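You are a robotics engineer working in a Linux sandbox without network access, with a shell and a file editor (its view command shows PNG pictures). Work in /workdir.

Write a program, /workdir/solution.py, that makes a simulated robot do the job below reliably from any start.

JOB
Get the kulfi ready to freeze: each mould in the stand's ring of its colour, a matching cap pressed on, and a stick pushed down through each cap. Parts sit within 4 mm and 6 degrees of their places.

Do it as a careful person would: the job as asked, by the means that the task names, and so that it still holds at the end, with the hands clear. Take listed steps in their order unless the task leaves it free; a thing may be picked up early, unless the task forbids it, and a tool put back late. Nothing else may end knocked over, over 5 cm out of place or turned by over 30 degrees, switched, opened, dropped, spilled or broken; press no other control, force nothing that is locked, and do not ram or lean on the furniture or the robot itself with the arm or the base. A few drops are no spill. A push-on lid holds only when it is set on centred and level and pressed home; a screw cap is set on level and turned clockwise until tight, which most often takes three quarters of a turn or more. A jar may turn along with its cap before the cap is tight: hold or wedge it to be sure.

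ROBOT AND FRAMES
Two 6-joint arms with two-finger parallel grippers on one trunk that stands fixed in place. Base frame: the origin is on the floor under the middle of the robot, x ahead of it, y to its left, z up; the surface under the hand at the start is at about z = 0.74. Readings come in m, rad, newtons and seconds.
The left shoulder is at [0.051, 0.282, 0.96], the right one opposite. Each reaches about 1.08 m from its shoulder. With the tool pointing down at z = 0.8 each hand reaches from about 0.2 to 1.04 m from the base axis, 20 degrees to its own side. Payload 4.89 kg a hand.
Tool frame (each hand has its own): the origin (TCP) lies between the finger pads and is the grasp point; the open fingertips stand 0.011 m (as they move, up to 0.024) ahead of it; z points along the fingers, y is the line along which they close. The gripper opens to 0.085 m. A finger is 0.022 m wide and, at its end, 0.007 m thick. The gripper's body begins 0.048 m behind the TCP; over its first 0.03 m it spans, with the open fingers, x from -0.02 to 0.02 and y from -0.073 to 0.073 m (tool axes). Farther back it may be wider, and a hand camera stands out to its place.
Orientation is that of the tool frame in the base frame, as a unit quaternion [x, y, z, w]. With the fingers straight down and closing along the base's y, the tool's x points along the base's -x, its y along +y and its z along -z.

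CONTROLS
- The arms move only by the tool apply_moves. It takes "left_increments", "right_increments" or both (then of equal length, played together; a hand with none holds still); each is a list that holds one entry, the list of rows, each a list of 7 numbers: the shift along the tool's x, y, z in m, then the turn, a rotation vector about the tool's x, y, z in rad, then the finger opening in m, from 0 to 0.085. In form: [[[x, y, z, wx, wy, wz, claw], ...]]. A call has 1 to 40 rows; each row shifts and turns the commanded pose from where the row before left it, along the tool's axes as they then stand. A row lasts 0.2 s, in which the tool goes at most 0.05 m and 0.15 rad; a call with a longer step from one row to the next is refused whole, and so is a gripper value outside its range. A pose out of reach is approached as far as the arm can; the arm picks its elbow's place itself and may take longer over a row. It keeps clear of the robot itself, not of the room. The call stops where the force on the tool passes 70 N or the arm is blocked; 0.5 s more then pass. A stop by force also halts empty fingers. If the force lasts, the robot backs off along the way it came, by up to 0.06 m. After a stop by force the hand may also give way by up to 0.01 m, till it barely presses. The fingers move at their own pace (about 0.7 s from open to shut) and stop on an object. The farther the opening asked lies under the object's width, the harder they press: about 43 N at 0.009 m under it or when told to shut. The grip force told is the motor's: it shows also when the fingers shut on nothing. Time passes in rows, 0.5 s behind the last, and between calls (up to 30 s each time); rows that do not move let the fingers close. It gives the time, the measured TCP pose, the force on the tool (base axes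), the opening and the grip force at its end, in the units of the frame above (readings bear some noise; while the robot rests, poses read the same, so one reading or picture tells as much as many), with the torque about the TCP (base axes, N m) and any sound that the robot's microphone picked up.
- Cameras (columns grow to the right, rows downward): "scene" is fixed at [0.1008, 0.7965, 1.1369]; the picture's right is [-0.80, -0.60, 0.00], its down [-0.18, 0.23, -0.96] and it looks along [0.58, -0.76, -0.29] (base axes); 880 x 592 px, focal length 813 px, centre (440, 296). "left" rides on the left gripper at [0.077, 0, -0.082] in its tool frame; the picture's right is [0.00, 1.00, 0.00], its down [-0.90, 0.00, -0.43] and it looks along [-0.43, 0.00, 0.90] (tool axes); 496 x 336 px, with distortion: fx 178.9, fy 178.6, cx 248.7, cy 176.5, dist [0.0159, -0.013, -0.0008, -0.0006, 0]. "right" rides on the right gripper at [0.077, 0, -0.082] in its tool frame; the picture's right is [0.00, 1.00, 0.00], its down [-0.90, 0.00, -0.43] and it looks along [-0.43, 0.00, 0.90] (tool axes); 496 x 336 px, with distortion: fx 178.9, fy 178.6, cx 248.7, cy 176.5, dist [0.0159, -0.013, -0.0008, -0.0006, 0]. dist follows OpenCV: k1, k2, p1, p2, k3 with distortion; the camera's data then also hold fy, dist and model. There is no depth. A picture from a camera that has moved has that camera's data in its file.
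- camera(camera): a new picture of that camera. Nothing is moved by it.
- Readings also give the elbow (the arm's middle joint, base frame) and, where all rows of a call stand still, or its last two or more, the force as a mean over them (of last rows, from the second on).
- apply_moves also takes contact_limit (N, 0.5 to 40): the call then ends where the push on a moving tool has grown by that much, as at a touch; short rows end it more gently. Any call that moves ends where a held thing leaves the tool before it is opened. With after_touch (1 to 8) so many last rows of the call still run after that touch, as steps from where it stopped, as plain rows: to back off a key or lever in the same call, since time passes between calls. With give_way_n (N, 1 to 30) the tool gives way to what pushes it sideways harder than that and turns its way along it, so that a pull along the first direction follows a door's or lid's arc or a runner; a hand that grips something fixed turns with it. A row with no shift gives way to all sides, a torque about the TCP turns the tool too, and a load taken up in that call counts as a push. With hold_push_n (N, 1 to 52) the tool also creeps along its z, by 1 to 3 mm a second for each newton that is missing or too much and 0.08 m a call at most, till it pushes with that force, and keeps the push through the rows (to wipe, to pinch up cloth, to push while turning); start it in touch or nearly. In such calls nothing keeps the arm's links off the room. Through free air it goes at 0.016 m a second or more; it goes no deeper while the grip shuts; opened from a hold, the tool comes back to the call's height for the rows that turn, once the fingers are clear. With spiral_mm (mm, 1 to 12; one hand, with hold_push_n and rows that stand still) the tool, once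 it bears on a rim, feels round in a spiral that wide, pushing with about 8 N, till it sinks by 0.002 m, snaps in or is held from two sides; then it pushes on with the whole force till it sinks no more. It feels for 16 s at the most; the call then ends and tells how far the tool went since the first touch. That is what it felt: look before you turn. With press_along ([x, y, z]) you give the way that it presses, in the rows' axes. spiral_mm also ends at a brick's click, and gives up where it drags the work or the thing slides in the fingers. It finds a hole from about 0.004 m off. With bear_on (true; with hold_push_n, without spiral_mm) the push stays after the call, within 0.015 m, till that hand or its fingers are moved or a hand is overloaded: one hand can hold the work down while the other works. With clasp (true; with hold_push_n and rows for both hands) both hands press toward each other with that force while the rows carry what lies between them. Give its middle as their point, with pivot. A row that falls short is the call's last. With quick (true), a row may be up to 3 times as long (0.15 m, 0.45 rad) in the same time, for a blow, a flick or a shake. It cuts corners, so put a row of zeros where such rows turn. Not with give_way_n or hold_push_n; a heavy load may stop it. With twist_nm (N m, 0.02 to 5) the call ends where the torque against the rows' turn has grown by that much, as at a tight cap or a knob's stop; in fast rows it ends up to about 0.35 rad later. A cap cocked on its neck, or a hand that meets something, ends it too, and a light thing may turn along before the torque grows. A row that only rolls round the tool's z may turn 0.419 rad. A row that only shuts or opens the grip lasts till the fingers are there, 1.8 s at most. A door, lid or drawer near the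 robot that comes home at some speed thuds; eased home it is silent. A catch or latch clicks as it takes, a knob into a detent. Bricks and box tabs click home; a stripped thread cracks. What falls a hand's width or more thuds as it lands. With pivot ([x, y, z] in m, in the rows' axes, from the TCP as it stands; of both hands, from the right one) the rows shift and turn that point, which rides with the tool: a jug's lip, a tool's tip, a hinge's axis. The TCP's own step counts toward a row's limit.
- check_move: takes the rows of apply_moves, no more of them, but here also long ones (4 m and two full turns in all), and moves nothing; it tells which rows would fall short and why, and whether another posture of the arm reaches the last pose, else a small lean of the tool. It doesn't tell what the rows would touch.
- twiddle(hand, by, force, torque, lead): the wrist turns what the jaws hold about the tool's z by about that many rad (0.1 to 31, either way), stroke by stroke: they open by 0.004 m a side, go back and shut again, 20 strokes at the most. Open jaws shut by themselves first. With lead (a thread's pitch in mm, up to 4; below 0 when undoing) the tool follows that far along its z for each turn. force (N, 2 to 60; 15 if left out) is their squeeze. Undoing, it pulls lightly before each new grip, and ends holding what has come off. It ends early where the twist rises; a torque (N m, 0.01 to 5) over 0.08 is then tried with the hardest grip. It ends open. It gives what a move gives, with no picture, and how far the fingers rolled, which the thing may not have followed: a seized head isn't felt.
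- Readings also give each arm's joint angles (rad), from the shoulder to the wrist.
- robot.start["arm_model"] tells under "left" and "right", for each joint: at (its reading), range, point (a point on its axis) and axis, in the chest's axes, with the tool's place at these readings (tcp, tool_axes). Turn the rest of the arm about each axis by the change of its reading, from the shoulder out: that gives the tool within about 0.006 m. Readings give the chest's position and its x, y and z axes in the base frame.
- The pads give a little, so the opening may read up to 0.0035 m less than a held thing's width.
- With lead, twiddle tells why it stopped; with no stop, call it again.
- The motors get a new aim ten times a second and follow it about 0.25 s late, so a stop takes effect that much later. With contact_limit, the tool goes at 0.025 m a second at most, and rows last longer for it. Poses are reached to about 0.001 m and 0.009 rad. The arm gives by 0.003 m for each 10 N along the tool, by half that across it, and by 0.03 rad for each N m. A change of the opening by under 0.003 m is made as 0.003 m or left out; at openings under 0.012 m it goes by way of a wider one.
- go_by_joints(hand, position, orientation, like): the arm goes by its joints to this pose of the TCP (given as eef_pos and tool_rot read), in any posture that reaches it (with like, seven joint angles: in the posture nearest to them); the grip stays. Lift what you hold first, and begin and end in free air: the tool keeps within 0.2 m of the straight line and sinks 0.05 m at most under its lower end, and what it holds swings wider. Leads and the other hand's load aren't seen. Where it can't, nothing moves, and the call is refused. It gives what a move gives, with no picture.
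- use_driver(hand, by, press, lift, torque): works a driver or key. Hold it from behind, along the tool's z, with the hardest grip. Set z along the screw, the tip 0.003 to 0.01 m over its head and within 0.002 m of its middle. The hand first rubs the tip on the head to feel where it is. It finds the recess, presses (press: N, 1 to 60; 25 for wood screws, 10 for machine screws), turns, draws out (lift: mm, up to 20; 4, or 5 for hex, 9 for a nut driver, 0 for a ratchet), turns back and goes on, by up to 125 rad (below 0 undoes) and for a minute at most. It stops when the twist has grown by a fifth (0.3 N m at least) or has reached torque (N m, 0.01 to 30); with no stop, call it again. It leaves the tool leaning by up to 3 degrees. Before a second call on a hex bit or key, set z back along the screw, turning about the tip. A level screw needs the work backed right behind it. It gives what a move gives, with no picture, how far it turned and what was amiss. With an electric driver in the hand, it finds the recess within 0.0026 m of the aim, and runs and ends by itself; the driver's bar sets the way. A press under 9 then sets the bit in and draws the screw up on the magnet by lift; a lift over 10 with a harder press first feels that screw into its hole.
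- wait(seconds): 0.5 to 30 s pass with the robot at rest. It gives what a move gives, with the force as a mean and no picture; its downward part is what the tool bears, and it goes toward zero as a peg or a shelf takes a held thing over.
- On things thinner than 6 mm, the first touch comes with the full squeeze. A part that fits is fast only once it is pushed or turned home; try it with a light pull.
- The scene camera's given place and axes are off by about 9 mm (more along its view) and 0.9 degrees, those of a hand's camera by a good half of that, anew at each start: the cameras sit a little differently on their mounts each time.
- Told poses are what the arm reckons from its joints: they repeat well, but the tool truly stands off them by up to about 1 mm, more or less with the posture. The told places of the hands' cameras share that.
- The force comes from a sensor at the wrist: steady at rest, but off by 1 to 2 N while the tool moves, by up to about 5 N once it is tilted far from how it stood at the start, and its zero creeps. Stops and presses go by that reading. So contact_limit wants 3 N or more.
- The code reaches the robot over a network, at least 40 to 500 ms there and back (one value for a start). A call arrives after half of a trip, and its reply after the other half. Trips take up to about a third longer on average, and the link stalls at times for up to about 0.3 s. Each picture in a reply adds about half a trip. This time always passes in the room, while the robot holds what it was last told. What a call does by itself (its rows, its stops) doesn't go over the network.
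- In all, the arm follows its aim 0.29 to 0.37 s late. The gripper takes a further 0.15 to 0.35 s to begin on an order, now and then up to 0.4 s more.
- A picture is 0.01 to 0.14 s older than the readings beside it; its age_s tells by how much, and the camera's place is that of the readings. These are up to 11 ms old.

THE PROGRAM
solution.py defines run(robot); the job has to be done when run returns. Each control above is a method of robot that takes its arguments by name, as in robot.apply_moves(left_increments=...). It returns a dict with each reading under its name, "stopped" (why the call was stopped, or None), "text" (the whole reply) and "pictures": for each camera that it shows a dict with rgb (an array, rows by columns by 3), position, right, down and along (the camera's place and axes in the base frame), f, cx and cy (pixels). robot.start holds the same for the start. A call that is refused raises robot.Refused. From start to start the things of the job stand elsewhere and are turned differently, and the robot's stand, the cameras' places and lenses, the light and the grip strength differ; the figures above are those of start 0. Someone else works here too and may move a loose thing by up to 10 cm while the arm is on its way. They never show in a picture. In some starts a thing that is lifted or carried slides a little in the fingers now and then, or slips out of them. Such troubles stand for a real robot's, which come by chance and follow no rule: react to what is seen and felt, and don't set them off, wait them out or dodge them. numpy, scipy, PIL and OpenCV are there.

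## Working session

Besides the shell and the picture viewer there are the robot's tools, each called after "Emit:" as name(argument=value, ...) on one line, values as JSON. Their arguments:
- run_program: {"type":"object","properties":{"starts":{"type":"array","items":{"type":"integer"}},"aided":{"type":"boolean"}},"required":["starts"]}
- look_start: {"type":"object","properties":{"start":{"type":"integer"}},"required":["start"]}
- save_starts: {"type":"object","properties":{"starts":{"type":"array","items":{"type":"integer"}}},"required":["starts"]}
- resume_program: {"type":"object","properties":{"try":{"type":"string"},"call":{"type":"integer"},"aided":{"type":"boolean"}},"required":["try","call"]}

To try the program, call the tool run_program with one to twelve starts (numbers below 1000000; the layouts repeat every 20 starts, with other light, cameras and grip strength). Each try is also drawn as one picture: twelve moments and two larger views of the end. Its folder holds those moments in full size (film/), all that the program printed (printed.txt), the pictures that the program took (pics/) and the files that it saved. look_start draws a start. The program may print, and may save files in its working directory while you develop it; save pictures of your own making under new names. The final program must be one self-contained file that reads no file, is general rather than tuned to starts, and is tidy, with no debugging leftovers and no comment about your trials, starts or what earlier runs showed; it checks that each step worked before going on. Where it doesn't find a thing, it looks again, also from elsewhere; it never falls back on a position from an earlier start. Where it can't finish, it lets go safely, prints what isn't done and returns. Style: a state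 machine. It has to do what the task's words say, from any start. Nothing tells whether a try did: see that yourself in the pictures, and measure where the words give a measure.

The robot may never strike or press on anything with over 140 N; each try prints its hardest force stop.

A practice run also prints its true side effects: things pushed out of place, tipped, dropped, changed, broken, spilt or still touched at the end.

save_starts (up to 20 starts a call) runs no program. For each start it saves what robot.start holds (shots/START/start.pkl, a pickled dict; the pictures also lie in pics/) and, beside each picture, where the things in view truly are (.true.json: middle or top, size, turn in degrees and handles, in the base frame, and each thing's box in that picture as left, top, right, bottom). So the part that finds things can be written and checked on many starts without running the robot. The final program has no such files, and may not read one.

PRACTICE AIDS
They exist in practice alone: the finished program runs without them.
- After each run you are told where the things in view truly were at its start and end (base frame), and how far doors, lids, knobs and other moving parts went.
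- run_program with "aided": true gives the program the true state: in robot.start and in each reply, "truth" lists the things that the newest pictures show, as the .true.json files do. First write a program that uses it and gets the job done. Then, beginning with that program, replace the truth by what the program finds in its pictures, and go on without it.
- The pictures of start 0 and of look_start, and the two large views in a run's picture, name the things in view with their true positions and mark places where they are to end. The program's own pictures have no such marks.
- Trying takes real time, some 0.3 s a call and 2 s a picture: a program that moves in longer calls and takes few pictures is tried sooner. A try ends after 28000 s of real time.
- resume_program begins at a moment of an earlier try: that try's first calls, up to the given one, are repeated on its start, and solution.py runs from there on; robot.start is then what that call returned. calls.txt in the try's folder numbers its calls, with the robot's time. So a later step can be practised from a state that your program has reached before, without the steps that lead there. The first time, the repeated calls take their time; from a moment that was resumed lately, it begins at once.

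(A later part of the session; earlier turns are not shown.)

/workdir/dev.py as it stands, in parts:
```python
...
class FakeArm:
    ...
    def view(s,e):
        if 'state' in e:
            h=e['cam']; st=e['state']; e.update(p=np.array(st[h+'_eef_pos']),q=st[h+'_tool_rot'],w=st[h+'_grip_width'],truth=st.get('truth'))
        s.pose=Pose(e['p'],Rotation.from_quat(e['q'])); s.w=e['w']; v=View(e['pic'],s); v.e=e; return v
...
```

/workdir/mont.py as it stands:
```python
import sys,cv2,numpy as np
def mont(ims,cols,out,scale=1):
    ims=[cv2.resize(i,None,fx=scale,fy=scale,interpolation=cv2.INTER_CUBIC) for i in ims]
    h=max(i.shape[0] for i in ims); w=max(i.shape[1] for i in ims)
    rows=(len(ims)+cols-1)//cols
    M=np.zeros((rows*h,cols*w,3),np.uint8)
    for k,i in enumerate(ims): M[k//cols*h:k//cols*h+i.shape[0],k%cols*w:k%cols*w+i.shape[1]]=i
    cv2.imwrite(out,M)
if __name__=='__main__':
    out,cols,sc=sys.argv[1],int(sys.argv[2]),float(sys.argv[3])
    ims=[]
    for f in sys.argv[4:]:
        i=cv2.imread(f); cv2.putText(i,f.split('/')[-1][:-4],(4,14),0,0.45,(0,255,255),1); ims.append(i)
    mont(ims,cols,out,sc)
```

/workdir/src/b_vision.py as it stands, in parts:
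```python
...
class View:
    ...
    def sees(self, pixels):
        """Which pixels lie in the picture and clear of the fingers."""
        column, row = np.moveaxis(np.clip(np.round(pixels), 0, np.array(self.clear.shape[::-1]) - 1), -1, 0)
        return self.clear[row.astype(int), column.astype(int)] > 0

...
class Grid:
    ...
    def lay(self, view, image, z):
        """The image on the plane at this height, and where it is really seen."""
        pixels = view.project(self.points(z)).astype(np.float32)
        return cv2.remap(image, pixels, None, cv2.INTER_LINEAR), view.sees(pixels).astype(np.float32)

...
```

```bash
cd /workdir; cat src/b_xparts.py
```

```text
# ------------------------------------------------------------------ the stand

TABLE_HEIGHT = 0.74
PLATE_RISE, PLATE_RADIUS, RING_PITCH, RING_RADIUS, HOLE_RADIUS = 0.078, 0.090, 0.062, 0.0272, 0.0205
MOULD_RADIUS, MOULD_LENGTH, RIM_RISE = 0.022, 0.098, 0.026
FLANGE_RADIUS, FLANGE_TOP, FLANGE_FOOT = 0.0244, -0.024, -0.026
CAP_RADIUS, CAP_SKIRT, CAP_SEAT = 0.0238, 0.0125, 0.0025
BOSS_RADIUS, BORE_RADIUS, BOSS_HEIGHT = 0.007, 0.005, 0.0078
STICK_RADIUS, STICK_LENGTH, STICK_PROUD = 0.003, 0.125, 0.047
HOLDER_FLOOR, HOLDER_TOP, HOLDER_PITCH = 0.008, 0.038, 0.036
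EMPTY, FILLED, CAPPED, FINISHED = range(4)
MOULD, CAP, STICK = range(3)
KINDS = ("mould", "cap", "stick")


@dataclass
class Stand:
    """The plate's middle, the bearing of the first ring, and how far each ring has got."""
    centre: np.ndarray
    angle: float
    stages: list = field(default_factory=lambda: [EMPTY] * 6)

    @property
    def table(self):
        return self.centre[2] - PLATE_RISE

    def rings(self):
        return self.centre + RING_PITCH * level(self.angle + np.arange(6) * np.pi / 3)

    def moved(self, values):
        return Stand(np.array(values[:3]), float(values[3]), self.stages)

    def load(self, k):
        """The drums that stand in ring k."""
        rim = self.rings()[k] + RIM_RISE * UP
        boss = CAP_SEAT + BOSS_HEIGHT
        return [Drum(rim, UP, MOULD_RADIUS, -RIM_RISE, 0), Drum(rim, UP, CAP_RADIUS, CAP_SEAT - CAP_SKIRT, CAP_SEAT),
                Drum(rim, UP, STICK_RADIUS + 0.001, 0, boss + STICK_PROUD)][:self.stages[k]]

    def screens(self):
        """The drums by which the stand hides what lies around it."""
        return [Drum(self.centre, UP, PLATE_RADIUS, -PLATE_RISE, 0)] + [d for k in range(6) for d in self.load(k)]

    def seated(self, kind, k):
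        """A part as it sits when it is home in ring k."""
        rise = RIM_RISE + (0, CAP_SEAT, CAP_SEAT + BOSS_HEIGHT + STICK_PROUD)[kind]
        return Part(kind, None if kind == STICK else k % 3, self.rings()[k] + rise * UP, UP)

    def shape(self):
        plate = Drum(self.centre, UP, PLATE_RADIUS, -0.004, 0)
        contours, drums = [Contour(circle(self.centre, UP, PLATE_RADIUS, 72), None, (plate,))], []
        for k, ring in enumerate(self.rings()):
            drums += self.load(k)
            contours.append(Contour(circle(ring, UP, RING_RADIUS), k % 3))
        return contours, drums


def fit_stand(view, stand, height_leeway, reaches, screens=()):
    fit = fit_outlines([view], lambda values, _: stand.moved(values).shape(), [*stand.centre, stand.angle],
                       np.array([0.01, 0.01, height_leeway, 0.1]), reaches, screens)
    return stand.moved(fit.values), fit


def find_stand(view, stand, height_leeway=0.0002, screens=()):
    """The stand as this view shows it, wherever it is, or None."""
    grid = Grid()
    low, seen = grid.lay(view, view.tints, stand.centre[2])
    rings = grid.ring_mean(low, seen, HOLE_RADIUS - 0.002, RING_RADIUS + 0.002)[0]
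    loads = grid.ring_mean(*grid.lay(view, view.tints, stand.centre[2] + 0.02), 0, MOULD_RADIUS)[0]
    white = grid.ring_mean(low, seen, 0, 0.032)[0][..., WHITE]
    angles = stand.angle + np.radians(np.arange(-90, 90, 6))
    scores = np.zeros((len(angles), *white.shape), np.float32)
    for score, angle in zip(scores, angles):
        for k, stage in enumerate(stand.stages):
            shift = np.round(RING_PITCH * level(angle + k * np.pi / 3)[:2] / grid.pitch).astype(int)
            response = np.minimum((rings if stage == EMPTY else loads)[..., k % 3], 0.7)
            score += np.roll(response, -shift, (0, 1)) * (0.4 + 0.6 * white) / 4.2
    for _, xy in grid.peaks(scores.max(0), 0.25, 0.03)[:3]:
        angle = angles[scores[:, apart(grid.xy, xy) == 0].argmax()]
        found, fit = fit_stand(view, stand.moved([*xy, stand.centre[2], angle]), height_leeway, (6, 4, 3, 2), screens)
        if fit.support > 0.6 and fit.count > 120:
            return found
    return None


def solve_mount(arm, views, stand):
    """Measure how the camera sits on the hand from views of the stand; the stand, or None."""
    sights = [(view, find_stand(view, stand, 0.01)) for view in views]
    sights = [(view, view.project(seen.rings()), seen) for view, seen in sights if seen]
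    if len(sights) < len(views) - 1:
        return None
    leeway = np.array([0.006, 0.006, 0.012, 0.012, 0.012, 0.012, 0.05, 0.05, 0.0003, 0.3])
    guess = np.array([*np.zeros(6), *sights[-1][2].centre[:2], stand.centre[2], sights[-1][2].angle])

    def model(values, view):
        view.remount(values[:6])
        return stand.moved(values[6:])

    def misses(values):
        gaps = [view.project(model(values, view).rings()) - pixels for view, pixels, _ in sights]
        return np.concatenate([*np.reshape(gaps, (len(gaps), -1)), 0.3 * (values - guess) / leeway])

    rough = least_squares(misses, guess, x_scale=leeway)
    if abs(rough.fun).max() > 2.5:
        return None
    fit = fit_outlines(views, lambda values, view: model(values, view).shape(), rough.x, leeway, (2, 1.5))
    if fit.support < 0.7:
        return None
    arm.mount, stand = fit.values[:6], stand.moved(fit.values[6:])
    plate = np.median([view.sample(view.raw, view.project(circle(stand.centre, UP, 0.025))) for view in views], (0, 1))
    arm.balance = plate.mean() / plate
    return stand


# ------------------------------------------------------------------ the loose parts

@dataclass(frozen=True, eq=False)
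class Part:
    """A part, placed by its head: a mould's rim, a cap's top face, a stick's upper end."""
    kind: int
    colour: int
    head: np.ndarray
    axis: np.ndarray

    @property
    def name(self):
        return "stick" if self.kind == STICK else f"{COLOURS[self.colour]} {KINDS[self.kind]}"

    @property
    def foot(self):
        return self.head - (MOULD_LENGTH, CAP_SKIRT, STICK_LENGTH)[self.kind] * self.axis

    @property
    def tilt(self):
        return np.arccos(np.clip(self.axis[2], -1, 1))

    def placed(self, head, axis):
        return Part(self.kind, self.colour, head, axis)

    def held_at(self, pose):
        """From the base frame to the frame of a tool at this pose."""
        return self.placed(pose.inner(self.head), pose.r.inv().apply(self.axis))

    def carried_to(self, pose):
        """From the frame of a tool at this pose to the base frame."""
        return self.placed(pose.outer(self.head), pose.r.apply(self.axis))

    def drums(self):
        sizes = {MOULD: [(MOULD_RADIUS - 0.0005, FLANGE_TOP, 0), (FLANGE_RADIUS, FLANGE_FOOT, FLANGE_TOP)],
                 CAP: [(CAP_RADIUS, -CAP_SKIRT, 0), (BOSS_RADIUS, 0, BOSS_HEIGHT)],
                 STICK: [(STICK_RADIUS, -STICK_LENGTH, 0)]}[self.kind]
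        return [Drum(self.head, self.axis, *size) for size in sizes]

    def screens(self):
        """The drums by which the part hides other things, with some margin."""
        taper = [Drum(self.head, self.axis, 0.014, -MOULD_LENGTH, 0)] if self.kind == MOULD else []
        return [Drum(d.origin, d.axis, d.radius + 0.003, d.low - 0.003, d.high) for d in self.drums() + taper]

    def shape(self, backdrop=()):
        """The outline of a mould or cap, save where it lies against a backdrop of its own colour."""
        drums = self.drums()
        body, own = drums[0], [*drums, *backdrop]
        edges = [(0, body.radius)]
        edges += [(FLANGE_TOP, FLANGE_RADIUS), (FLANGE_FOOT, FLANGE_RADIUS)] if self.kind == MOULD else [(body.low, body.radius)]
        contours = [Contour(circle(self.head + h * self.axis, self.axis, r), self.colour, own) for h, r in edges]
        if self.kind == CAP:
            contours.append(Contour(circle(self.head + BOSS_HEIGHT * self.axis, self.axis, BORE_RADIUS, 24)))
        return contours, drums


def fit_part(views, part, shift, tilt, reaches, screens=(), backdrop=()):
    """A mould or cap fitted to the views; it may lie about `shift` (x, y, z) and `tilt` from the guess."""
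    frame = swing(part.axis)

    def placed(values):
        return part.placed(values[:3], frame.apply(unit(np.array([*values[3:], 1.0]))))

    fit = fit_outlines(views, lambda values, _: placed(values).shape(backdrop), [*part.head, 0, 0],
                       np.array([*shift, tilt, tilt]), reaches, screens)
    return placed(fit.values), fit


def lay_beside(stand, view, grid, z):
    """A view's tints on the grid, leaving out what the stand hides."""
    tints, seen = grid.lay(view, view.tints[..., :4], z)
    hidden = blocked(stand.screens(), view.place, grid.points(z).reshape(-1, 3))[0]
    return tints, seen * ~hidden.reshape(seen.shape)


def find_discs(views, kind, stand):
    """The loose moulds or caps that the views may show, as (support, part), likeliest first."""
    grid = Grid()
    head, middle = stand.table + np.array([(PLATE_RISE + RIM_RISE, 0.092), (0.019, 0.013)][kind])
    total, weight = 0.0, 0.0
    for view in views:
        tints, seen = lay_beside(stand, view, grid, middle)
        inside, share = grid.ring_mean(tints, seen, 0, 0.024)
        around = grid.ring_mean(tints, seen, 0.036, 0.044)[0]
        total += (inside - 0.7 * around - 0.7 * around[..., WHITE:]) * share[..., None] ** 2
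        weight += share[..., None] ** 2
    score = total / np.maximum(weight, 0.8) * (apart(grid.xy, stand.centre) > PLATE_RADIUS)[..., None]
    found = []
    for colour in range(3):
        for _, xy in grid.peaks(score[..., colour], 0.22, 0.03)[:8]:
            part, fit = fit_part(views, Part(kind, colour, np.array([*xy, head]), UP), (0.005, 0.005, 0.003),
                                 (0.01, 0.05)[kind], (5, 4, 3, 2, 1.5), stand.screens())
            found.append((fit.support * min(1.0, fit.count / 150), part))
    kept = []
    for support, part in sorted(found, key=lambda entry: -entry[0]):
        if support > 0.33 and all(apart(part.head, other.head) > 0.025 for _, other in kept):
            kept.append((support, part))
    return kept


def stick_scores(views, grid, head, length, bed=None):
    """How much each cell looks like an upright stick that ends at `head`, standing in wood at `bed`."""
    total, weight = 0.0, 0.0
    for view in views:
        side = 0.0065 * unit(np.cross(UP, grid.points(0) - view.place))
        ridges, shown = [], []
        for drop in (-0.016, -0.008, *np.linspace(0.002, length, 8)):
            pixels = [view.project(grid.points(head - drop) + k * side).astype(np.float32) for k in (-1, 0, 1)]
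            left, middle, right = (cv2.remap(view.straw, p, None, cv2.INTER_LINEAR) for p in pixels)
            ridges.append(np.tanh(middle - np.maximum(left, right)).clip(-0.3))
            shown.append(view.sees(pixels[1]))
        score = (np.mean(ridges[2:], 0) - 0.6 * np.mean(ridges[:2], 0).clip(0)).clip(0)
        if bed is not None:
            score *= grid.ring_mean(*grid.lay(view, view.tints[..., WOOD:], bed), 0.005, 0.011)[0][..., 0]
        oblique = np.clip(apart(grid.xy, view.place) / (view.place[2] - head) / 0.3, 0, 1) * np.all(shown, 0)
        total, weight = total + oblique * np.sqrt(score), weight + oblique
    return (total / np.maximum(weight, min(len(views), 2))).astype(np.float32)


def find_sticks(views, stand):
    """The sticks that stand in a row in their holder, as (score, part), likeliest first."""
    grid, head = Grid(pitch=0.002), stand.table + HOLDER_FLOOR + STICK_LENGTH
    score = stick_scores(views, grid, head, 0.065, stand.table + HOLDER_TOP)
    score *= apart(grid.xy, stand.centre) > PLATE_RADIUS
    votes = cv2.dilate(score, np.ones((3, 3))) ** 4
    best, slots = 0.0, []
    for angle in np.radians(np.arange(0, 180, 1.5)):
        steps = np.round(np.outer(np.arange(6) - 2.5, level(angle)[:2]) * HOLDER_PITCH / grid.pitch).astype(int)
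        row = sum(np.roll(votes, -step, (0, 1)) for step in steps)
        if row.max() > best:
            best, slots = row.max(), grid.xy[np.unravel_index(row.argmax(), row.shape)] + steps * grid.pitch
    found = [peak for slot in slots for peak in grid.peaks(score * (apart(grid.xy, slot) < 0.005), 0.4, 0.02)]
    return [(value, Part(STICK, None, np.array([*xy, head]), UP)) for value, xy in sorted(found, key=lambda p: -p[0])]


def refine_stick(views, stick, length):
    """An upright stick measured again near where it is thought to be, and its score."""
    grid = Grid(stick.head[:2] - 0.012, stick.head[:2] + 0.012, 0.0005)
    score = stick_scores(views, grid, stick.head[2], length)
    weight = (score - 0.85 * score.max()).clip(0) + 1e-12
    xy = (grid.xy * weight[..., None]).sum((0, 1)) / weight.sum()
    return stick.placed(np.array([*xy, stick.head[2]]), UP), float(score.max())


def held_tip(view, stick):
    """Where a held stick's tip is, seen against the white plate and at the depth expected, or None."""
    tip, shaft = view.project(np.array([stick.foot, stick.foot + 0.02 * stick.axis]))
    along = unit(tip - shaft)
    across = along[::-1] * [1, -1]
    rows, columns = np.arange(-20, 16, 0.25), np.arange(-9, 9.01, 0.25)
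    blue = view.sample(view.rgb[..., 2:], tip + rows[:, None, None] * along + columns[:, None] * across)[..., 0]
    gap = int(round(4 * STICK_RADIUS * view.focal[0] / np.linalg.norm(stick.foot - view.place))) + 6
    smooth = gaussian_filter1d(blue, 3, axis=1, mode="nearest")
    shade = np.minimum(smooth[:, :-2 * gap], smooth[:, 2 * gap:]) - smooth[:, gap:-gap]
    total = np.cumsum(shade, 0)
    end = 2 * total[32:-16] - total[16:-32] - total[48:] + 0.25 * (total[16:-32] - total[:-48])
    row, column = np.unravel_index(end.argmax(), end.shape)
    row, column = row + 32, column + gap
    if end.max() < 16 * 0.15 * blue.max():
        return None
    slope = gaussian_filter1d(blue[row - 28:row - 8].mean(0), 2, order=1, mode="nearest")
    sides = [steepest(sign * slope, columns, column + sign * (gap - 6)) for sign in (-1, 1)]
    middle = blue[:, abs(columns - np.mean(sides)) <= 1].mean(1)
    last = steepest(gaussian_filter1d(middle, 2, order=1, mode="nearest"), rows, row)
    lean = unit(stick.foot - view.place) @ stick.axis
    round_off = (gap - 6) / 4 * abs(lean)
    pixel = tip + (last - round_off) * along + np.mean(sides) * across
    sight = view.sight(pixel)
    return view.place + sight * ((stick.foot - view.place) @ stick.axis) / (sight @ stick.axis)


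def steepest(slope, places, near):
    """The middle of the slope's peak close to an index."""
    window = slice(max(near - 8, 0), near + 9)
    weight = (slope[window] - 0.5 * slope[window].max()).clip(0) + 1e-12
    return weight @ places[window] / weight.sum()


def find_card(views, stand):
    """Columns (x, y, radius, top) that fill the space under white things leaning back from the table."""
    grid = Grid(pitch=0.005)
    layers = [lay_beside(stand, view, grid, stand.table) for view in views]
    seen = np.array([layer[1] for layer in layers]) > 0
    white = np.where(seen, [layer[0][..., WHITE] for layer in layers], 1).min(0) > 0.5
    white &= (seen.sum(0) > 1) & (grid.xy[..., 0] > stand.centre[0]) & (apart(grid.xy, stand.centre) > PLATE_RADIUS)
    white = cv2.morphologyEx(white.astype(np.uint8), cv2.MORPH_CLOSE, np.ones((5, 5)))
    white = cv2.morphologyEx(white, cv2.MORPH_OPEN, np.ones((5, 5)))
    columns = []
    for j in range(0, white.shape[1], 3):
        if white[:, j].any():
            x, y = grid.xy[white[:, j].argmax(), j]
            columns += [(x + 0.01 + 0.45 * rise, y, 0.01, stand.table + rise + 0.02) for rise in np.arange(0, 0.25, 0.03)]
    return columns
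```

```bash
cd /workdir; cat src/c_arm.py; cat dev.py; cat t4.py; cat exp_collect.py
```

```text
# ------------------------------------------------------------------ the arms

class Arm:
    """One arm with its gripper and camera."""
    HAND, WRIST, SIDE_STEP, LINKS = 0.242, 0.1, 0.133, 0.817
    SWEET_SPOT = unit(np.array([-0.14, 0.0, 1.0]))
    LENS = np.array([0.077, 0.0, -0.082])

    def __init__(self, robot, side):
        self.robot, self.side = robot, side
        self.reply = robot.start
        chest = np.array(robot.start["chest position"])
        self.base = chest + np.array(robot.start["arm_model"][side]["point"][0])
        self.aim = self.pose
        self.opening = 0.085
        self.mount = np.zeros(6)
        self.balance = np.ones(3)

    def reading(self, name):
        return np.array(self.reply[f"{self.side}_{name}"])

    @property
    def pose(self):
        return Pose(self.reading("eef_pos"), Rotation.from_quat(self.reading("tool_rot")))

    def outward(self, point):
        return bearing(point - self.base)

    def plane(self, pose):
        """Bearing of the upright plane in which the arm's long links lie."""
        wrist = pose.p + self.HAND * pose.back
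        return self.outward(wrist) + np.arcsin(min(1.0, self.SIDE_STEP / apart(wrist, self.base)))

    def heading(self, pose):
        """The tool's heading, counted so that the last joint's stop is never crossed."""
        facing = bearing((swing(pose.back).inv() * pose.r).apply([-1.0, 0.0, 0.0]))
        return self.plane(pose) + wrap(facing - self.plane(pose))

    def spare(self, pose):
        """How much reach is left at this pose; below zero where it cannot be taken."""
        normal = level(self.plane(pose) + np.pi / 2)
        wrist = pose.p + self.HAND * pose.back - self.WRIST * unit(np.cross(normal, pose.back))
        span = np.linalg.norm(wrist + self.SIDE_STEP * normal - self.base)
        if abs(self.heading(pose) - self.plane(pose)) > 2.8 or abs(normal @ pose.back) > 0.85:
            return -1.0
        return min(self.LINKS - 0.012 - span, span - 0.25)

    def viewpoint(self, target, distance, r):
        """The pose with this attitude from which the target is seen above the fingers."""
        return Pose(target - r.apply(self.LENS + distance * self.SWEET_SPOT), r)

    def path(self, start, goal, step):
        turn = [self.heading(start), self.heading(goal)]
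        tilt = [swing(start.back).as_rotvec(), swing(goal.back).as_rotvec()]
        angle = np.hypot(turn[1] - turn[0], np.linalg.norm(tilt[1] - tilt[0]))
        count = int(max(np.linalg.norm(goal.p - start.p) / step, angle / 0.12)) + 1
        return [Pose(start.p + t * (goal.p - start.p),
                     Rotation.from_rotvec(tilt[0] + t * (tilt[1] - tilt[0]))
                     * attitude(turn[0] + t * (turn[1] - turn[0])))
                for t in np.arange(1, count + 1) / count]

    def send(self, poses, **options):
        rows = []
        for pose in poses:
            turn = (self.aim.r.inv() * pose.r).as_rotvec()
            rows.append([*self.aim.inner(pose.p).tolist(), *turn.tolist(), float(self.opening)])
            self.aim = pose
        self.reply = self.robot.apply_moves(**{f"{self.side}_increments": [rows]}, **options)
        return self.reply["stopped"]

    def move(self, *goals, step=0.04):
        """Go through free air along straight legs."""
        poses = [self.aim]
        for goal in goals:
            poses += self.path(poses[-1], goal, step)
        poses = poses[1:] + poses[-1:]
        for first in range(0, len(poses), 40):
            stopped = self.send(poses[first:first + 40])
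            if stopped:
                self.aim = self.pose
                raise Setback(f"the {self.side} hand was stopped: {stopped}")
        if np.linalg.norm(self.pose.p - self.aim.p) > 0.004:
            self.aim = self.pose
            raise Setback(f"the {self.side} hand fell short of its goal")

    def grip(self, opening):
        self.opening = opening
        self.send([self.aim] * 2)

    def look(self):
        picture = self.robot.camera(camera=self.side)["pictures"][self.side]
        return View(picture, self)
import pickle,cv2,numpy as np,glob,sys
from mont import mont
np.set_printoptions(precision=4,suppress=True,linewidth=220)
def load(d):
    L=pickle.load(open(glob.glob(d if '/' in d else f'runs/*_start{d}')[-1]+'/log.pkl','rb'))
    for e in L:
        if 'pic' in e and e['pic']['rgb'].ndim<3: e['pic']['rgb']=cv2.imdecode(e['pic']['rgb'],1)
    return L
def bgr(e): return np.ascontiguousarray(e['pic']['rgb'][...,::-1])
import os
exec(''.join(open('/workdir/src/'+f).read() for f in sorted(os.listdir('/workdir/src')) if f[0] in 'ab' and f.endswith('.py')))
class FakeArm:
    def __init__(s): s.mount=np.zeros(6); s.balance=np.ones(3)
    def reading(s,n): return s.w
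    def view(s,e):
        if 'state' in e:
            h=e['cam']; st=e['state']; e.update(p=np.array(st[h+'_eef_pos']),q=st[h+'_tool_rot'],w=st[h+'_grip_width'],truth=st.get('truth'))
        s.pose=Pose(e['p'],Rotation.from_quat(e['q'])); s.w=e['w']; v=View(e['pic'],s); v.e=e; return v
def truth(e,n): return [t for t in e['truth'] if n in t['name']]
def tintpic(v):
    t=v.tints; im=t[...,0:1]*[255,0,255]+t[...,1:2]*[0,255,0]+t[...,2:3]*[0,140,255]+t[...,3:4]*[110,110,110]
    im=im.clip(0,255); return im.astype(np.uint8)
def masked(v):
    im=bgr(v.e).copy(); c=cv2.Canny(v.clear*255,50,100)>0; im[c]=[0,0,255]; return im
def calibrated(L):
    out={}
    for h in('left','right'):
        A=FakeArm(); V=[A.view(e) for e in L if e['cam']==h and e['tag']=='cal']
        A.stand=solve_mount(A,V,Stand(np.array([0,0,TABLE_HEIGHT+PLATE_RISE]),0.5)); out[h]=A
    return out
def overlay(v,contours,drums=(),c=None,half=45,sc=5):
    px=np.concatenate([v.project(k.points)[~blocked(drums,v.place,k.points)[0]&~blocked(k.own,v.place,k.points)[1]] for k in contours]); c=(px.mean(0) if c is None else v.project(c)).round().astype(int)
    im=cv2.copyMakeBorder(bgr(v.e),200,200,200,200,0)[c[1]+200-half:c[1]+200+half,c[0]+200-half:c[0]+200+half]
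    im=cv2.resize(im,None,fx=sc,fy=sc,interpolation=cv2.INTER_CUBIC)
    for p in px: cv2.circle(im,tuple((((p-c+half+.5)*sc-.5)).round().astype(int)),1,(255,255,0),-1)
    return im
from dev import *
import time
for s in sys.argv[1:]:
    L=load(s); C=calibrated(L); st=C['left'].stand
    V=[C[e['cam']].view(e) for e in L if e['tag'][:3]=='sur']; T=sum((v.e['truth'] for v in V),[])
    def err(p):
        c=np.array([t['centre'] for t in T if t['name'].endswith('kulfi '+KINDS[p.kind])]); d=c[np.argmin(apart(c,p.head))]-p.head
        return '%.1f'%(np.hypot(*d[:2])*1000)
    for kind,W in((MOULD,V[:4]),(CAP,V[4:])):
        t=time.time(); P=find_discs(W,kind,st); print(s,round(time.time()-t,1),' '.join('%s:%.2f/%s'%(p.name[0],v,err(p)) for v,p in P))
    t=time.time(); P=find_sticks(V[4:],st); print(s,round(time.time()-t,1),' '.join('%.2f/%s'%(v,err(p)) for v,p in P))
    W=[C[e['cam']].view(e) for e in L if e['tag']=='stick']
    print('   ',' '.join('%.2f/%s'%(v,err(p)) for p,v in [refine_stick(W,p,.065) for _,p in P]))
    c=np.array(find_card(V[4:],st))[::9]; print('   card',[(round(x,2),round(y,2)) for x,y in c[::3,:2].tolist()])
import pickle,zlib
LOG=[]
def snap(robot,arm,tag):
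    r=robot.camera(camera=arm.side); pic=dict(r['pictures'][arm.side])
    pic['rgb']=cv2.imencode('.png',np.asarray(pic['rgb']))[1]
    LOG.append(dict(tag=tag,cam=arm.side,pic=pic,truth=r.get('truth'),p=arm.pose.p,q=arm.pose.r.as_quat(),w=float(arm.reading('grip_width')),t=arm.reply['clock']))
    return r.get('truth')
def calib_poses(arm,S):
    out=arm.outward(S)
    for base in np.arange(0,0.8,0.1):
        P=[]
        for spin,lean,roll,d in [(0,0,0,.21),(1.4,0,0,.21),(1.4,0,.3,.22),(0,.45,0,.22),(-1.4,0,-.3,.22),(-1.4,0,0,.21),(0,0,0,.27)]:
            axis=(Rotation.from_rotvec(level(out+np.pi/2)*-(base+lean))*Rotation.from_rotvec(level(out)*roll)).apply(UP)
            P.append(arm.viewpoint(S,d,attitude(out+spin,0,axis)))
        if min(arm.spare(p) for p in P)>0.005: return P
def run(robot):
    L,R=Arm(robot,'left'),Arm(robot,'right'); T=robot.start['truth']
    get=lambda T,n:[t for t in T if n in t['name']]
    home=lambda a:Pose(a.base*[0,1.2,0]+[0.42,0,1.03],attitude(0))
    def safe(a,*P):
        try: a.move(*P)
        except Setback as e: print(e)
    safe(R,R.aim.at_height(1.06),home(R))
    for a,ys in((L,(0.45,0.2)),(R,(-0.22,0.02))):
        safe(a,a.aim.at_height(1.06))
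        for y in ys:
            safe(a,a.viewpoint(np.array([0.62,y,0.74]),0.40,attitude(0))); snap(robot,a,'survey')
        for y in ys[::-1]:
            safe(a,a.viewpoint(np.array([0.74,y,0.74]),0.40,attitude(0,0.35))); T1=snap(robot,a,'survey2')
        S=np.array([*get(T,'stand')[0]['centre'][:2],0.818])
        P=calib_poses(a,S); safe(a,P[0].at_height(1.05))
        for p in P:
            safe(a,p); T1=snap(robot,a,'cal')
        T=get(T1,'stand')+[t for t in T if 'stand' not in t['name']]
        safe(a,a.aim.at_height(1.02))
        if a is L:
            for t in get(T,'mould')[::2]:
                safe(a,a.viewpoint(np.array([*t['centre'][:2],0.844]),0.15,attitude(0))); snap(robot,a,'mould')
        else:
            for t in get(T,'cap'):
                c=np.array(t['centre']); o=a.outward(c)
                for d,h,l in((.23,o,0),(.23,o+1.5,.4),(.23,o,.5)):
                    p=a.viewpoint(c,d,attitude(h,l))
                    if a.spare(p)>0 and p.p[2]>0.90: safe(a,p); snap(robot,a,'cap')
                    elif a.spare(p.at_height(0.91))>0: safe(a,p.at_height(0.91)); snap(robot,a,'cap')
            sk=np.array([t['centre'] for t in T if t['name']=='kulfi stick']); sk=sk[np.argsort(sk[:,1])]
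            for i in (0,2,5):
                c=sk[i]+[0,0,.04]
                p=a.viewpoint(c,.17,attitude(a.outward(c),0.3))
                safe(a,p.at_height(max(p.p[2],.915))); snap(robot,a,'stick')
        safe(a,a.aim.at_height(1.03),home(a))
    pickle.dump(LOG,open('log.pkl','wb'))
```

```bash
cd /workdir; python3 - <<'E'
import re
p='src/b_vision.py'; s=open(p).read()
s=s.replace("""        return cv2.remap(image, pixels, None, cv2.INTER_LINEAR), view.sees(pixels).astype(np.float32)""","""        return np.atleast_3d(cv2.remap(image, pixels, None, cv2.INTER_LINEAR)), view.sees(pixels).astype(np.float32)""")
open(p,'w').write(s)
E
python3 t4.py 105 111 116
```

```text
105 1.5 p:0.79/1.2 o:0.72/1.2 g:0.71/0.4 o:0.71/1.3 g:0.67/0.5 p:0.62/1.0
105 1.6 g:0.92/133.0 o:0.82/106.1 p:0.80/132.8 o:0.79/0.5 p:0.69/0.9 o:0.34/539.5
105 2.6 
    
   card [(0.74, -0.6), (0.74, -0.55), (0.75, -0.51), (0.9, -0.04), (0.9, 0.06), (0.9, 0.11), (0.9, 0.15), (0.9, 0.2), (0.9, 0.24), (0.9, 0.29), (0.9, 0.33), (0.92, 0.38), (0.98, 0.42), (1.05, 0.47), (0.94, 0.57), (1.0, 0.62), (0.92, 0.66), (0.92, 0.71), (0.99, 0.75)]
111 2.0 g:0.83/0.5 g:0.80/0.9 p:0.77/0.5 p:0.72/1.3 o:0.69/1.3 o:0.68/0.8
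111 1.3 g:0.91/80.6 o:0.90/97.2 o:0.89/0.4 p:0.85/94.2 g:0.83/0.3 p:0.75/0.3 o:0.34/451.8
111 2.1 
    
   card [(0.77, -0.6), (0.77, -0.55), (0.76, -0.51), (0.77, -0.46), (0.77, -0.42), (0.77, -0.37), (0.95, 0.09), (0.95, 0.14), (0.95, 0.21), (0.95, 0.26), (0.95, 0.3), (0.95, 0.35), (0.95, 0.39), (0.95, 0.44), (0.95, 0.48), (0.97, 0.53), (1.02, 0.57), (0.95, 0.69), (1.0, 0.74), (1.03, 0.78)]
116 1.4 g:0.80/1.0 g:0.80/0.6 o:0.67/1.5 p:0.67/0.8 o:0.59/1.5 p:0.48/2.4
116 1.9 g:0.83/2.3 o:0.79/80.5 o:0.74/2.1 g:0.73/112.5 p:0.71/104.7 p:0.71/1.9 g:0.35/601.3
116 2.2 
    
   card [(0.77, -0.6), (0.77, -0.55), (0.93, -0.07), (0.93, -0.03), (0.93, 0.02), (0.93, 0.06), (0.93, 0.11), (0.93, 0.15), (0.93, 0.2), (0.92, 0.24), (0.93, 0.29), (0.93, 0.33), (0.99, 0.38), (1.06, 0.54), (0.92, 0.62), (0.97, 0.66), (1.0, 0.71)]<string>:534: RuntimeWarning: invalid value encountered in sqrt
<string>:543: RuntimeWarning: overflow encountered in power
```

View /workdir/start0/pics/000_scene.png

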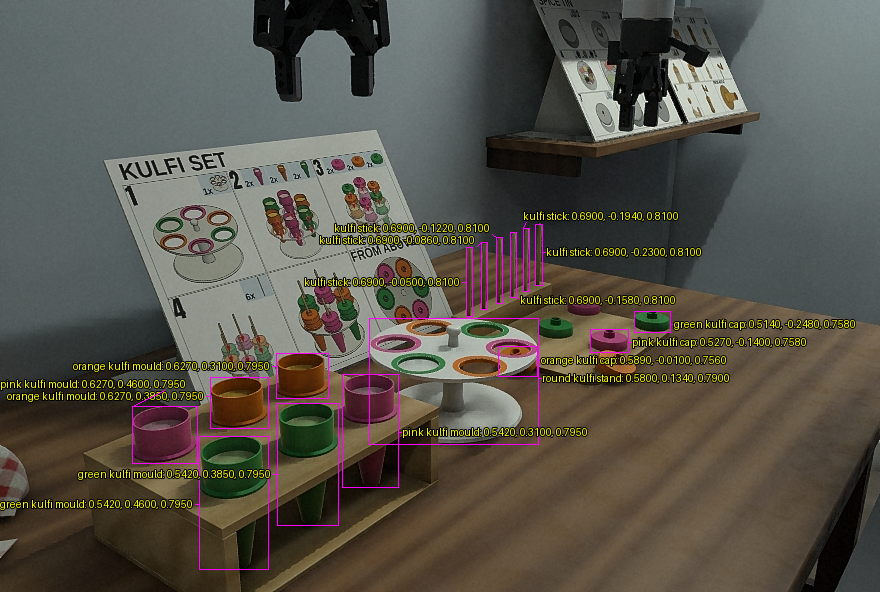

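```bash
cd /workdir; python3 - <<'E'
p='src/b_xparts.py'; s=open(p).read()
s=s.replace("""        score = (np.mean(ridges[2:], 0) - 0.6 * np.mean(ridges[:2], 0).clip(0)).clip(0)
""","""        score = np.mean(ridges[2:], 0) - 0.6 * np.mean(ridges[:2], 0).clip(0)
""").replace("oblique * np.sqrt(score),","oblique * np.sqrt(score.clip(0)),")
open(p,'w').write(s)
E
python3 t4.py 105 111 116 | grep -v card | grep -v ':'
```

```text
105 2.4 0.77/0.0 0.74/0.0 0.73/2.0 0.63/0.0 0.62/0.0 0.56/0.0
    0.79/2.6 0.74/0.7 0.92/0.4 0.52/4.0 0.44/14.8 0.54/3.7
111 2.2 0.77/2.8 0.74/2.8 0.73/4.5 0.72/2.0 0.67/0.0 0.66/2.0
    0.66/2.0 0.70/1.1 0.69/1.5 0.61/0.4 0.58/1.1 0.86/1.5
116 2.4 0.76/4.0 0.75/2.0 0.74/2.0 0.71/2.0 0.67/2.0 0.64/2.0
    0.87/1.6 0.78/0.8 0.76/1.4 0.78/1.8 0.77/0.6 0.88/0.7
```

```bash
cd /workdir; cat lib0.py | head -120; echo -----; cat g2.py | head -150; ls runs; ls runs/008_start4; head -c 1500 runs/008_start4/calls.txt
```

```text
import numpy as np, time, pickle
from scipy.spatial.transform import Rotation as Rot
np.set_printoptions(precision=4,suppress=True,linewidth=200)
DOWN = Rot.from_quat([0,1,0,0])
def ori(yaw=0., pitch=0.):
    return Rot.from_euler('z',yaw)*Rot.from_euler('y',pitch)*DOWN
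class R:
    def __init__(s, robot):
        s.r=robot; s.last=dict(robot.start); s.log=[]
        s.claw={h:min(0.085,s.last[h+'_grip_width']) for h in('left','right')}
        s.cmd={h:s.pose(h) for h in('left','right')}
    def pose(s,h): return np.array(s.last[h+'_eef_pos']), Rot.from_quat(s.last[h+'_tool_rot'])
    def rows(s,h,p,R,claw,step,astep=0.14,n=None):
        p0,R0=s.cmd[h]; p=np.array(p,float)
        rv=(R0.inv()*R).as_rotvec()
        n=n or max(1,int(np.ceil(max(np.linalg.norm(p-p0)/step,np.linalg.norm(rv)/astep))))
        out=[]
        for i in range(n):
            Ri=R0*Rot.from_rotvec(rv*i/n)
            out.append([*map(float,Ri.inv().apply((p-p0)/n)),*map(float,rv/n),claw])
        return out
    def call(s,name,**k):
        t=time.time(); r=getattr(s.r,name)(**k); s.last.update(r); 
        s.dt=time.time()-t
        return r
    def go(s,h,p,R=None,claw=None,step=0.04,hold=0,**k):
        if R is None: R=s.cmd[h][1]
        if claw is not None: s.claw[h]=claw
        rows=s.rows(h,p,R,s.claw[h],step)+[[0,0,0,0,0,0,s.claw[h]]]*hold
        r=s.call('apply_moves',**{h+'_increments':[rows]},**k)
        pm,Rm=s.pose(h); p=np.array(p,float)
        s.say(h,r,'go',np.round(p,4),'e',np.round((pm-p)*1000,1),np.round((Rm*R.inv()).as_rotvec()*1000))
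        if r['stopped']:
            d=p-s.cmd[h][0]; 
            if np.linalg.norm(d)>1e-6: p=s.cmd[h][0]+d*((pm-s.cmd[h][0])@d)/(d@d)
        s.cmd[h]=(p,R)
        return r
    def say(s,h,r,*a):
        print(*a,'| t',r.get('clock'),'p',r[h+'_eef_pos'],'F',r[h+'_contact_force'],'T',r[h+'_wrist_torque'],'w',r[h+'_grip_width'],r[h+'_finger_force'],(r['stopped'] or '')[:400],r.get('heard',''),{k:v for k,v in r.items() if k not in s.r.start and 'mean' not in k and 'allow' not in k and k!='heard'} or '')
    def snap(s,cam,tag=''):
        r=s.call('camera',camera=cam)
        s.log.append(dict(tag=tag,cam=cam,pic=dict(r['pictures'][cam]),state={k:v for k,v in s.last.items() if k not in('pictures',)}))
        return r
    def save(s,n='log.pkl'): pickle.dump(s.log,open(n,'wb'))
def tr(b,name): return [t for t in b.last['truth'] if name in t['name']]
def show(b,name,near=None):
    for t in tr(b,name):
        if near is None or np.linalg.norm(np.array(t['centre'][:2])-near[:2])<0.025: print('   T',t['name'],t['centre'],t['yaw'],t['tilt'],t['foot_top_z'])
-----
import pickle,sys
from vis0 import *
np.set_printoptions(precision=4,suppress=True,linewidth=200)
L=pickle.load(open(sys.argv[1],'rb'))
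def model(g,pose):
    x,y,z,yaw=pose; Rr,ro,rp,ri=g
    C=[circle([x+Rr*np.cos(yaw+k*np.pi/3),y+Rr*np.sin(yaw+k*np.pi/3),z],ro) for k in range(6)]
    return np.array(C+[circle([x,y,z],rp)])
for h in('left','right'):
    E=[e for e in L if e['cam']==h and e['tag']=='cal']; V=[View(e['pic']) for e in E]
    st=[t for t in E[-1]['state']['truth'] if 'stand' in t['name']][0]
    pose=[*st['centre'][:2],0.82,np.radians(st['yaw']+120)]
    # rough from blobs
    def cen(fix,v):
        v.set(fix); a=pose[3]+np.arange(6)*np.pi/3
        return v.project(np.stack([pose[0]+.062*np.cos(a),pose[1]+.062*np.sin(a),0*a+.82],-1))
    obs=[]
    for v in V:
        hsv=cv2.cvtColor(v.rgb.astype(np.uint8),cv2.COLOR_RGB2HSV)
        g=((hsv[...,0]>45)&(hsv[...,0]<90)&(hsv[...,1]>70))|((hsv[...,0]>145)&(hsv[...,0]<175)&(hsv[...,1]>70))
        best=None
        px=v.project(model([.062,.024,.09,0],pose)[[0,1,3,4]].reshape(-1,3)); gs=cv2.GaussianBlur(g.astype(np.float32),(0,0),1.5)
        for dx in range(-30,31,1):
            for dy in range(-30,31,1):
                q=np.round(px+[dx,dy]).astype(int); s=gs[q[:,1].clip(0,335),q[:,0].clip(0,495)].mean()
                if best is None or s>best[0]: best=(s,dx,dy)
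        obs.append(cen(np.zeros(6),v)+best[1:])
    f=least_squares(lambda f:np.concatenate([(cen(f,v)-o).ravel() for v,o in zip(V,obs)]),np.zeros(6),x_scale=.001).x
    print('rough',f)
    p=np.r_[f,pose,0.062,0.027,0.09]
    def mod(p):
        M=model([p[10],p[11],p[12],0],p[6:10]); return np.array([v.set(p[:6]).project(M) for v in V])
    for reach in (4,3,2,2,2):
        px=mod(p); n=normals(px).reshape(len(V),-1,2); px=px.reshape(len(V),-1,2)
        o=[edges(v,a,b,reach) for v,a,b in zip(V,px,n)]; e=np.array([x[0] for x in o]); ok=np.array([x[1] for x in o])
        r=least_squares(lambda q:((mod(q).reshape(len(V),-1,2)-e)*n).sum(-1)[ok],p,loss='cauchy',f_scale=0.3,x_scale=0.001); p=r.x
    print(h,p,ok.mean(),np.median(abs(r.fun)),'true',pose)
    for i,v in enumerate(V):
        r=least_squares(lambda q:((v.set(p[:6]).project(model([p[10],p[11],p[12],0],q)).reshape(-1,2)-e[i])*n[i]).sum(-1)[ok[i]],p[6:10],loss='cauchy',f_scale=0.3,x_scale=0.001)
        print('   ',(r.x-p[6:10])*1000,np.median(abs(r.fun)))
002_start5
003_start0
004_start10
005_start10
006_start10
007_start10
008_start0
008_start10
008_start20
008_start3
008_start4
008_start6
008_start7
008_start9
009_start105
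009_start111
009_start116
calls.txt
film
film.png
log.pkl
pics
printed.txt
solution.py
1 2.1 s apply_moves
2 4.3 s apply_moves
3 4.4 s camera
4 5.4 s apply_moves
5 7.5 s apply_moves
6 9.2 s apply_moves
7 9.3 s camera
8 11.4 s apply_moves
9 11.5 s camera
10 14.0 s apply_moves
11 14.1 s camera
12 15.1 s apply_moves
13 15.2 s camera
14 16.3 s apply_moves
15 20.4 s apply_moves
16 22.0 s apply_moves
17 23.1 s apply_moves
18 23.3 s camera
19 26.3 s apply_moves
20 26.4 s camera
21 27.5 s apply_moves
22 29.7 s apply_moves
23 31.9 s apply_moves
24 32.0 s camera
25 34.0 s apply_moves
26 34.2 s camera
27 37.4 s apply_moves
28 37.5 s camera
29 38.5 s apply_moves
30 38.7 s camera
31 39.7 s apply_moves
32 43.9 s apply_moves
33 45.4 s apply_moves
34 46.5 s apply_moves
35 46.7 s camera
36 49.1 s apply_moves
37 49.3 s camera
38 50.3 s apply_moves
39 52.3 s apply_moves
40 53.9 s apply_moves
41 54.0 s camera
42 56.0 s apply_moves
43 56.2 s camera
44 59.2 s apply_moves
45 59.4 s camera
46 60.4 s apply_moves
47 60.5 s camera
48 61.6 s apply_moves
49 65.7 s apply_moves
50 67.3 s apply_moves
51 68.4 s apply_moves
52 68.6 s camera
53 71.6 s apply_moves
54 71.7 s camera
55 72.8 s apply_moves
56 74.8 s apply_moves
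57 76.3 s apply_moves
58 76.5 s camera
59 78.5 s apply_moves
60 78.7 s camera
61 82.7 s apply_moves
62 82.8 s camera
63 83.8 s apply_moves
64 84.0 s camera
65 85.0 s apply_moves
66 89.2 s apply_moves
67 90.7 s apply_moves
68 91.9 s apply_moves
69 92.0 s camera
70 94.8 s apply_moves
71 95.0 s camera
72 96.0 s apply_moves
73 98.1 s apply_moves
74 100.2 s apply_moves
75 100.4 s c
```

```bash
cd /workdir; tail -n 75 runs/008_start4/solution.py | cut -c1-220; grep -n "stopped\|as much\|snap" runs/008_start4/printed.txt | head -8 | cut -c1-520
```

```text
        r=s.call('camera',camera=cam)
        s.log.append(dict(tag=tag,cam=cam,pic=dict(r['pictures'][cam]),state={k:v for k,v in s.last.items() if k not in('pictures',)}))
        return r
    def save(s,n='log.pkl'): pickle.dump(s.log,open(n,'wb'))
def tr(b,name): return [t for t in b.last['truth'] if name in t['name']]
def show(b,name,near=None):
    for t in tr(b,name):
        if near is None or np.linalg.norm(np.array(t['centre'][:2])-near[:2])<0.025: print('   T',t['name'],t['centre'],t['yaw'],t['tilt'],t['foot_top_z'])
def run(robot):
    b=R(robot); b.say=lambda h,r,*a: print('   ',*a[:2],r['clock'],(r['stopped'] or '')[:110],r.get('heard','')) if (r['stopped'] and 'as was asked' not in r['stopped']) or r.get('heard') else None
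    prev={}
    def look(h,tag):
        b.snap(h,tag)
        for i,t in enumerate(b.last['truth']): pass
    def inhand(h,name,tag):
        look(h,tag); p,Rm=b.pose(h)
        ts=tr(b,name)
        if not ts: print(tag,name,'not in view',b.last[h+'_grip_width']); return
        t=min(ts,key=lambda t:np.linalg.norm(np.array(t['centre'])-p+[0,0,.05]))
        print(b.last['clock'],tag,name,np.round(Rm.inv().apply(np.array(t['centre'])-p)*1000),t['tilt'],b.last[h+'_grip_width'],b.last[h+'_finger_force'],t['centre'])
    def near(name,xy):
        return min(tr(b,name),key=lambda t:np.linalg.norm(np.array(t['centre'][:2])-xy[:2]))
    def ring(k):
        st=tr(b,'stand')[0]; a=np.radians(st['yaw']+120+60*k); return np.array(st['centre'][:2])+0.062*np.array([np.cos(a),np.sin(a)]),a
    T0=list(robot.start['truth'])
    cols=['pink','green','orange']; h='left'
    b.go('right',[0.45,-0.5,1.0],ori(0))
    ms=[t for t in T0 if 'mould' in t['name']]
    for k in range(6):
        t=[t for t in ms if cols[k%3] in t['name']][0]; ms.remove(t); m=np.array(t['centre'])
        b.go(h,[m[0],m[1],0.90],ori(0),claw=0.058,hold=2); look(h,'pre'); m=np.array(near(t['name'],m)['centre'])
        b.go(h,[m[0],m[1],0.88])
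        b.go(h,[m[0],m[1],0.848],step=0.01,contact_limit=6)
        b.go(h,b.cmd[h][0],claw=0.038,hold=1); inhand(h,t['name'],'held')
        b.go(h,[m[0],m[1],0.96],step=0.02); inhand(h,t['name'],'lift')
        r,a=ring(k); yaw=(a+np.pi)%np.pi-np.pi/2
        b.go(h,[*r,0.96],ori(yaw),step=0.025); inhand(h,t['name'],'over'); r,a=ring(k)
        b.go(h,[*r,0.93]); inhand(h,t['name'],'over2'); r,a=ring(k)
        b.go(h,[*r,0.92])
        b.go(h,[*r,0.83],step=0.005,contact_limit=5)
        b.go(h,b.cmd[h][0],claw=0.058,hold=1)
        b.go(h,[*r,0.90]); look(h,'placed'); show(b,'mould',r); show(b,'stand')
    b.go(h,[0.45,0.5,1.0],ori(0)); h='right'
    for k in (3,4,5):
        name=cols[k%3]+' kulfi cap'; m=np.array([t for t in T0 if t['name']==name][0]['centre'])
        b.go(h,[m[0],m[1],0.92],ori(0),claw=0.028); look(h,'pre'); t=near(name,m); m=np.array(t['centre'])
        if t['tilt']>2: print('skip tilted',t); continue
        b.go(h,[m[0],m[1],0.80])
        b.go(h,[m[0],m[1],0.775],step=0.004,contact_limit=4)
        b.go(h,b.cmd[h][0]+[0,0,0.0005],claw=0.004,hold=2); inhand(h,name,'held')
        b.go(h,[m[0],m[1],0.90],step=0.02); inhand(h,name,'lift')
        r,a=ring(k)
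        b.go(h,[*r,0.90],step=0.025); inhand(h,name,'over'); r=np.array(near('mould',r)['centre'][:2])
        b.go(h,[*r,0.885],hold=1); inhand(h,name,'over2')
        b.go(h,[*r,0.85],step=0.003,contact_limit=4); print('touch',b.pose(h)[0])
        b.go(h,b.cmd[h][0],hold=8,hold_push_n=35); print('press',b.pose(h)[0],b.last[h+'_contact_force']); b.cmd[h]=(b.pose(h)[0],b.cmd[h][1])
        b.go(h,b.cmd[h][0],claw=0.028,hold=1); print('open',b.pose(h)[0])
        b.go(h,[*r,0.92]); print('up',b.pose(h)[0]); b.cmd[h]=(b.pose(h)[0],b.cmd[h][1]); look(h,'placed'); show(b,'cap',r)
    for k,t in enumerate([t for t in T0 if 'stick' in t['name']]):
        m=np.array(t['centre']); name='stick'
        b.go(h,[m[0],m[1],0.95],ori(0),claw=0.02); look(h,'pre'); m=np.array(near(name,m)['centre'])
        b.go(h,[m[0],m[1],0.91])
        b.go(h,[m[0],m[1],0.877],step=0.01,contact_limit=4)
        b.go(h,b.cmd[h][0],claw=0.0,hold=1); inhand(h,name,'held')
        b.go(h,[m[0],m[1],1.04],step=0.02); inhand(h,name,'lift')
        r,a=ring(k)
        b.go(h,[*r,1.04],step=0.025); inhand(h,name,'over'); r=np.array(near('mould',r)['centre'][:2])
        b.go(h,[*r,0.995],hold=1); inhand(h,name,'over2')
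        b.go(h,[*r,0.88],step=0.005,contact_limit=4); print('touch',b.pose(h)[0])
        if b.pose(h)[0][2]>0.95:
            q=b.go(h,b.cmd[h][0],hold=3,hold_push_n=8,spiral_mm=4); print('spiral',b.pose(h)[0],[l for l in q['text'].split('\n') if not l.startswith(('left','right','chest'))]); b.cmd[h]=(b.pose(h)[0],b.cmd[h][1])
            b.go(h,[*b.cmd[h][0][:2],0.88],step=0.005,contact_limit=4); print('touch',b.pose(h)[0])
        b.go(h,b.cmd[h][0],claw=0.02,hold=1)
        b.go(h,[*r,0.96]); b.cmd[h]=(b.pose(h)[0],b.cmd[h][1]); look(h,'placed'); show(b,'stick',r)
    b.save()
42:    go [0.529  0.153  0.8718] 160.2  snap
53:    go [0.636  0.155  0.8763] 184.8  snap
```

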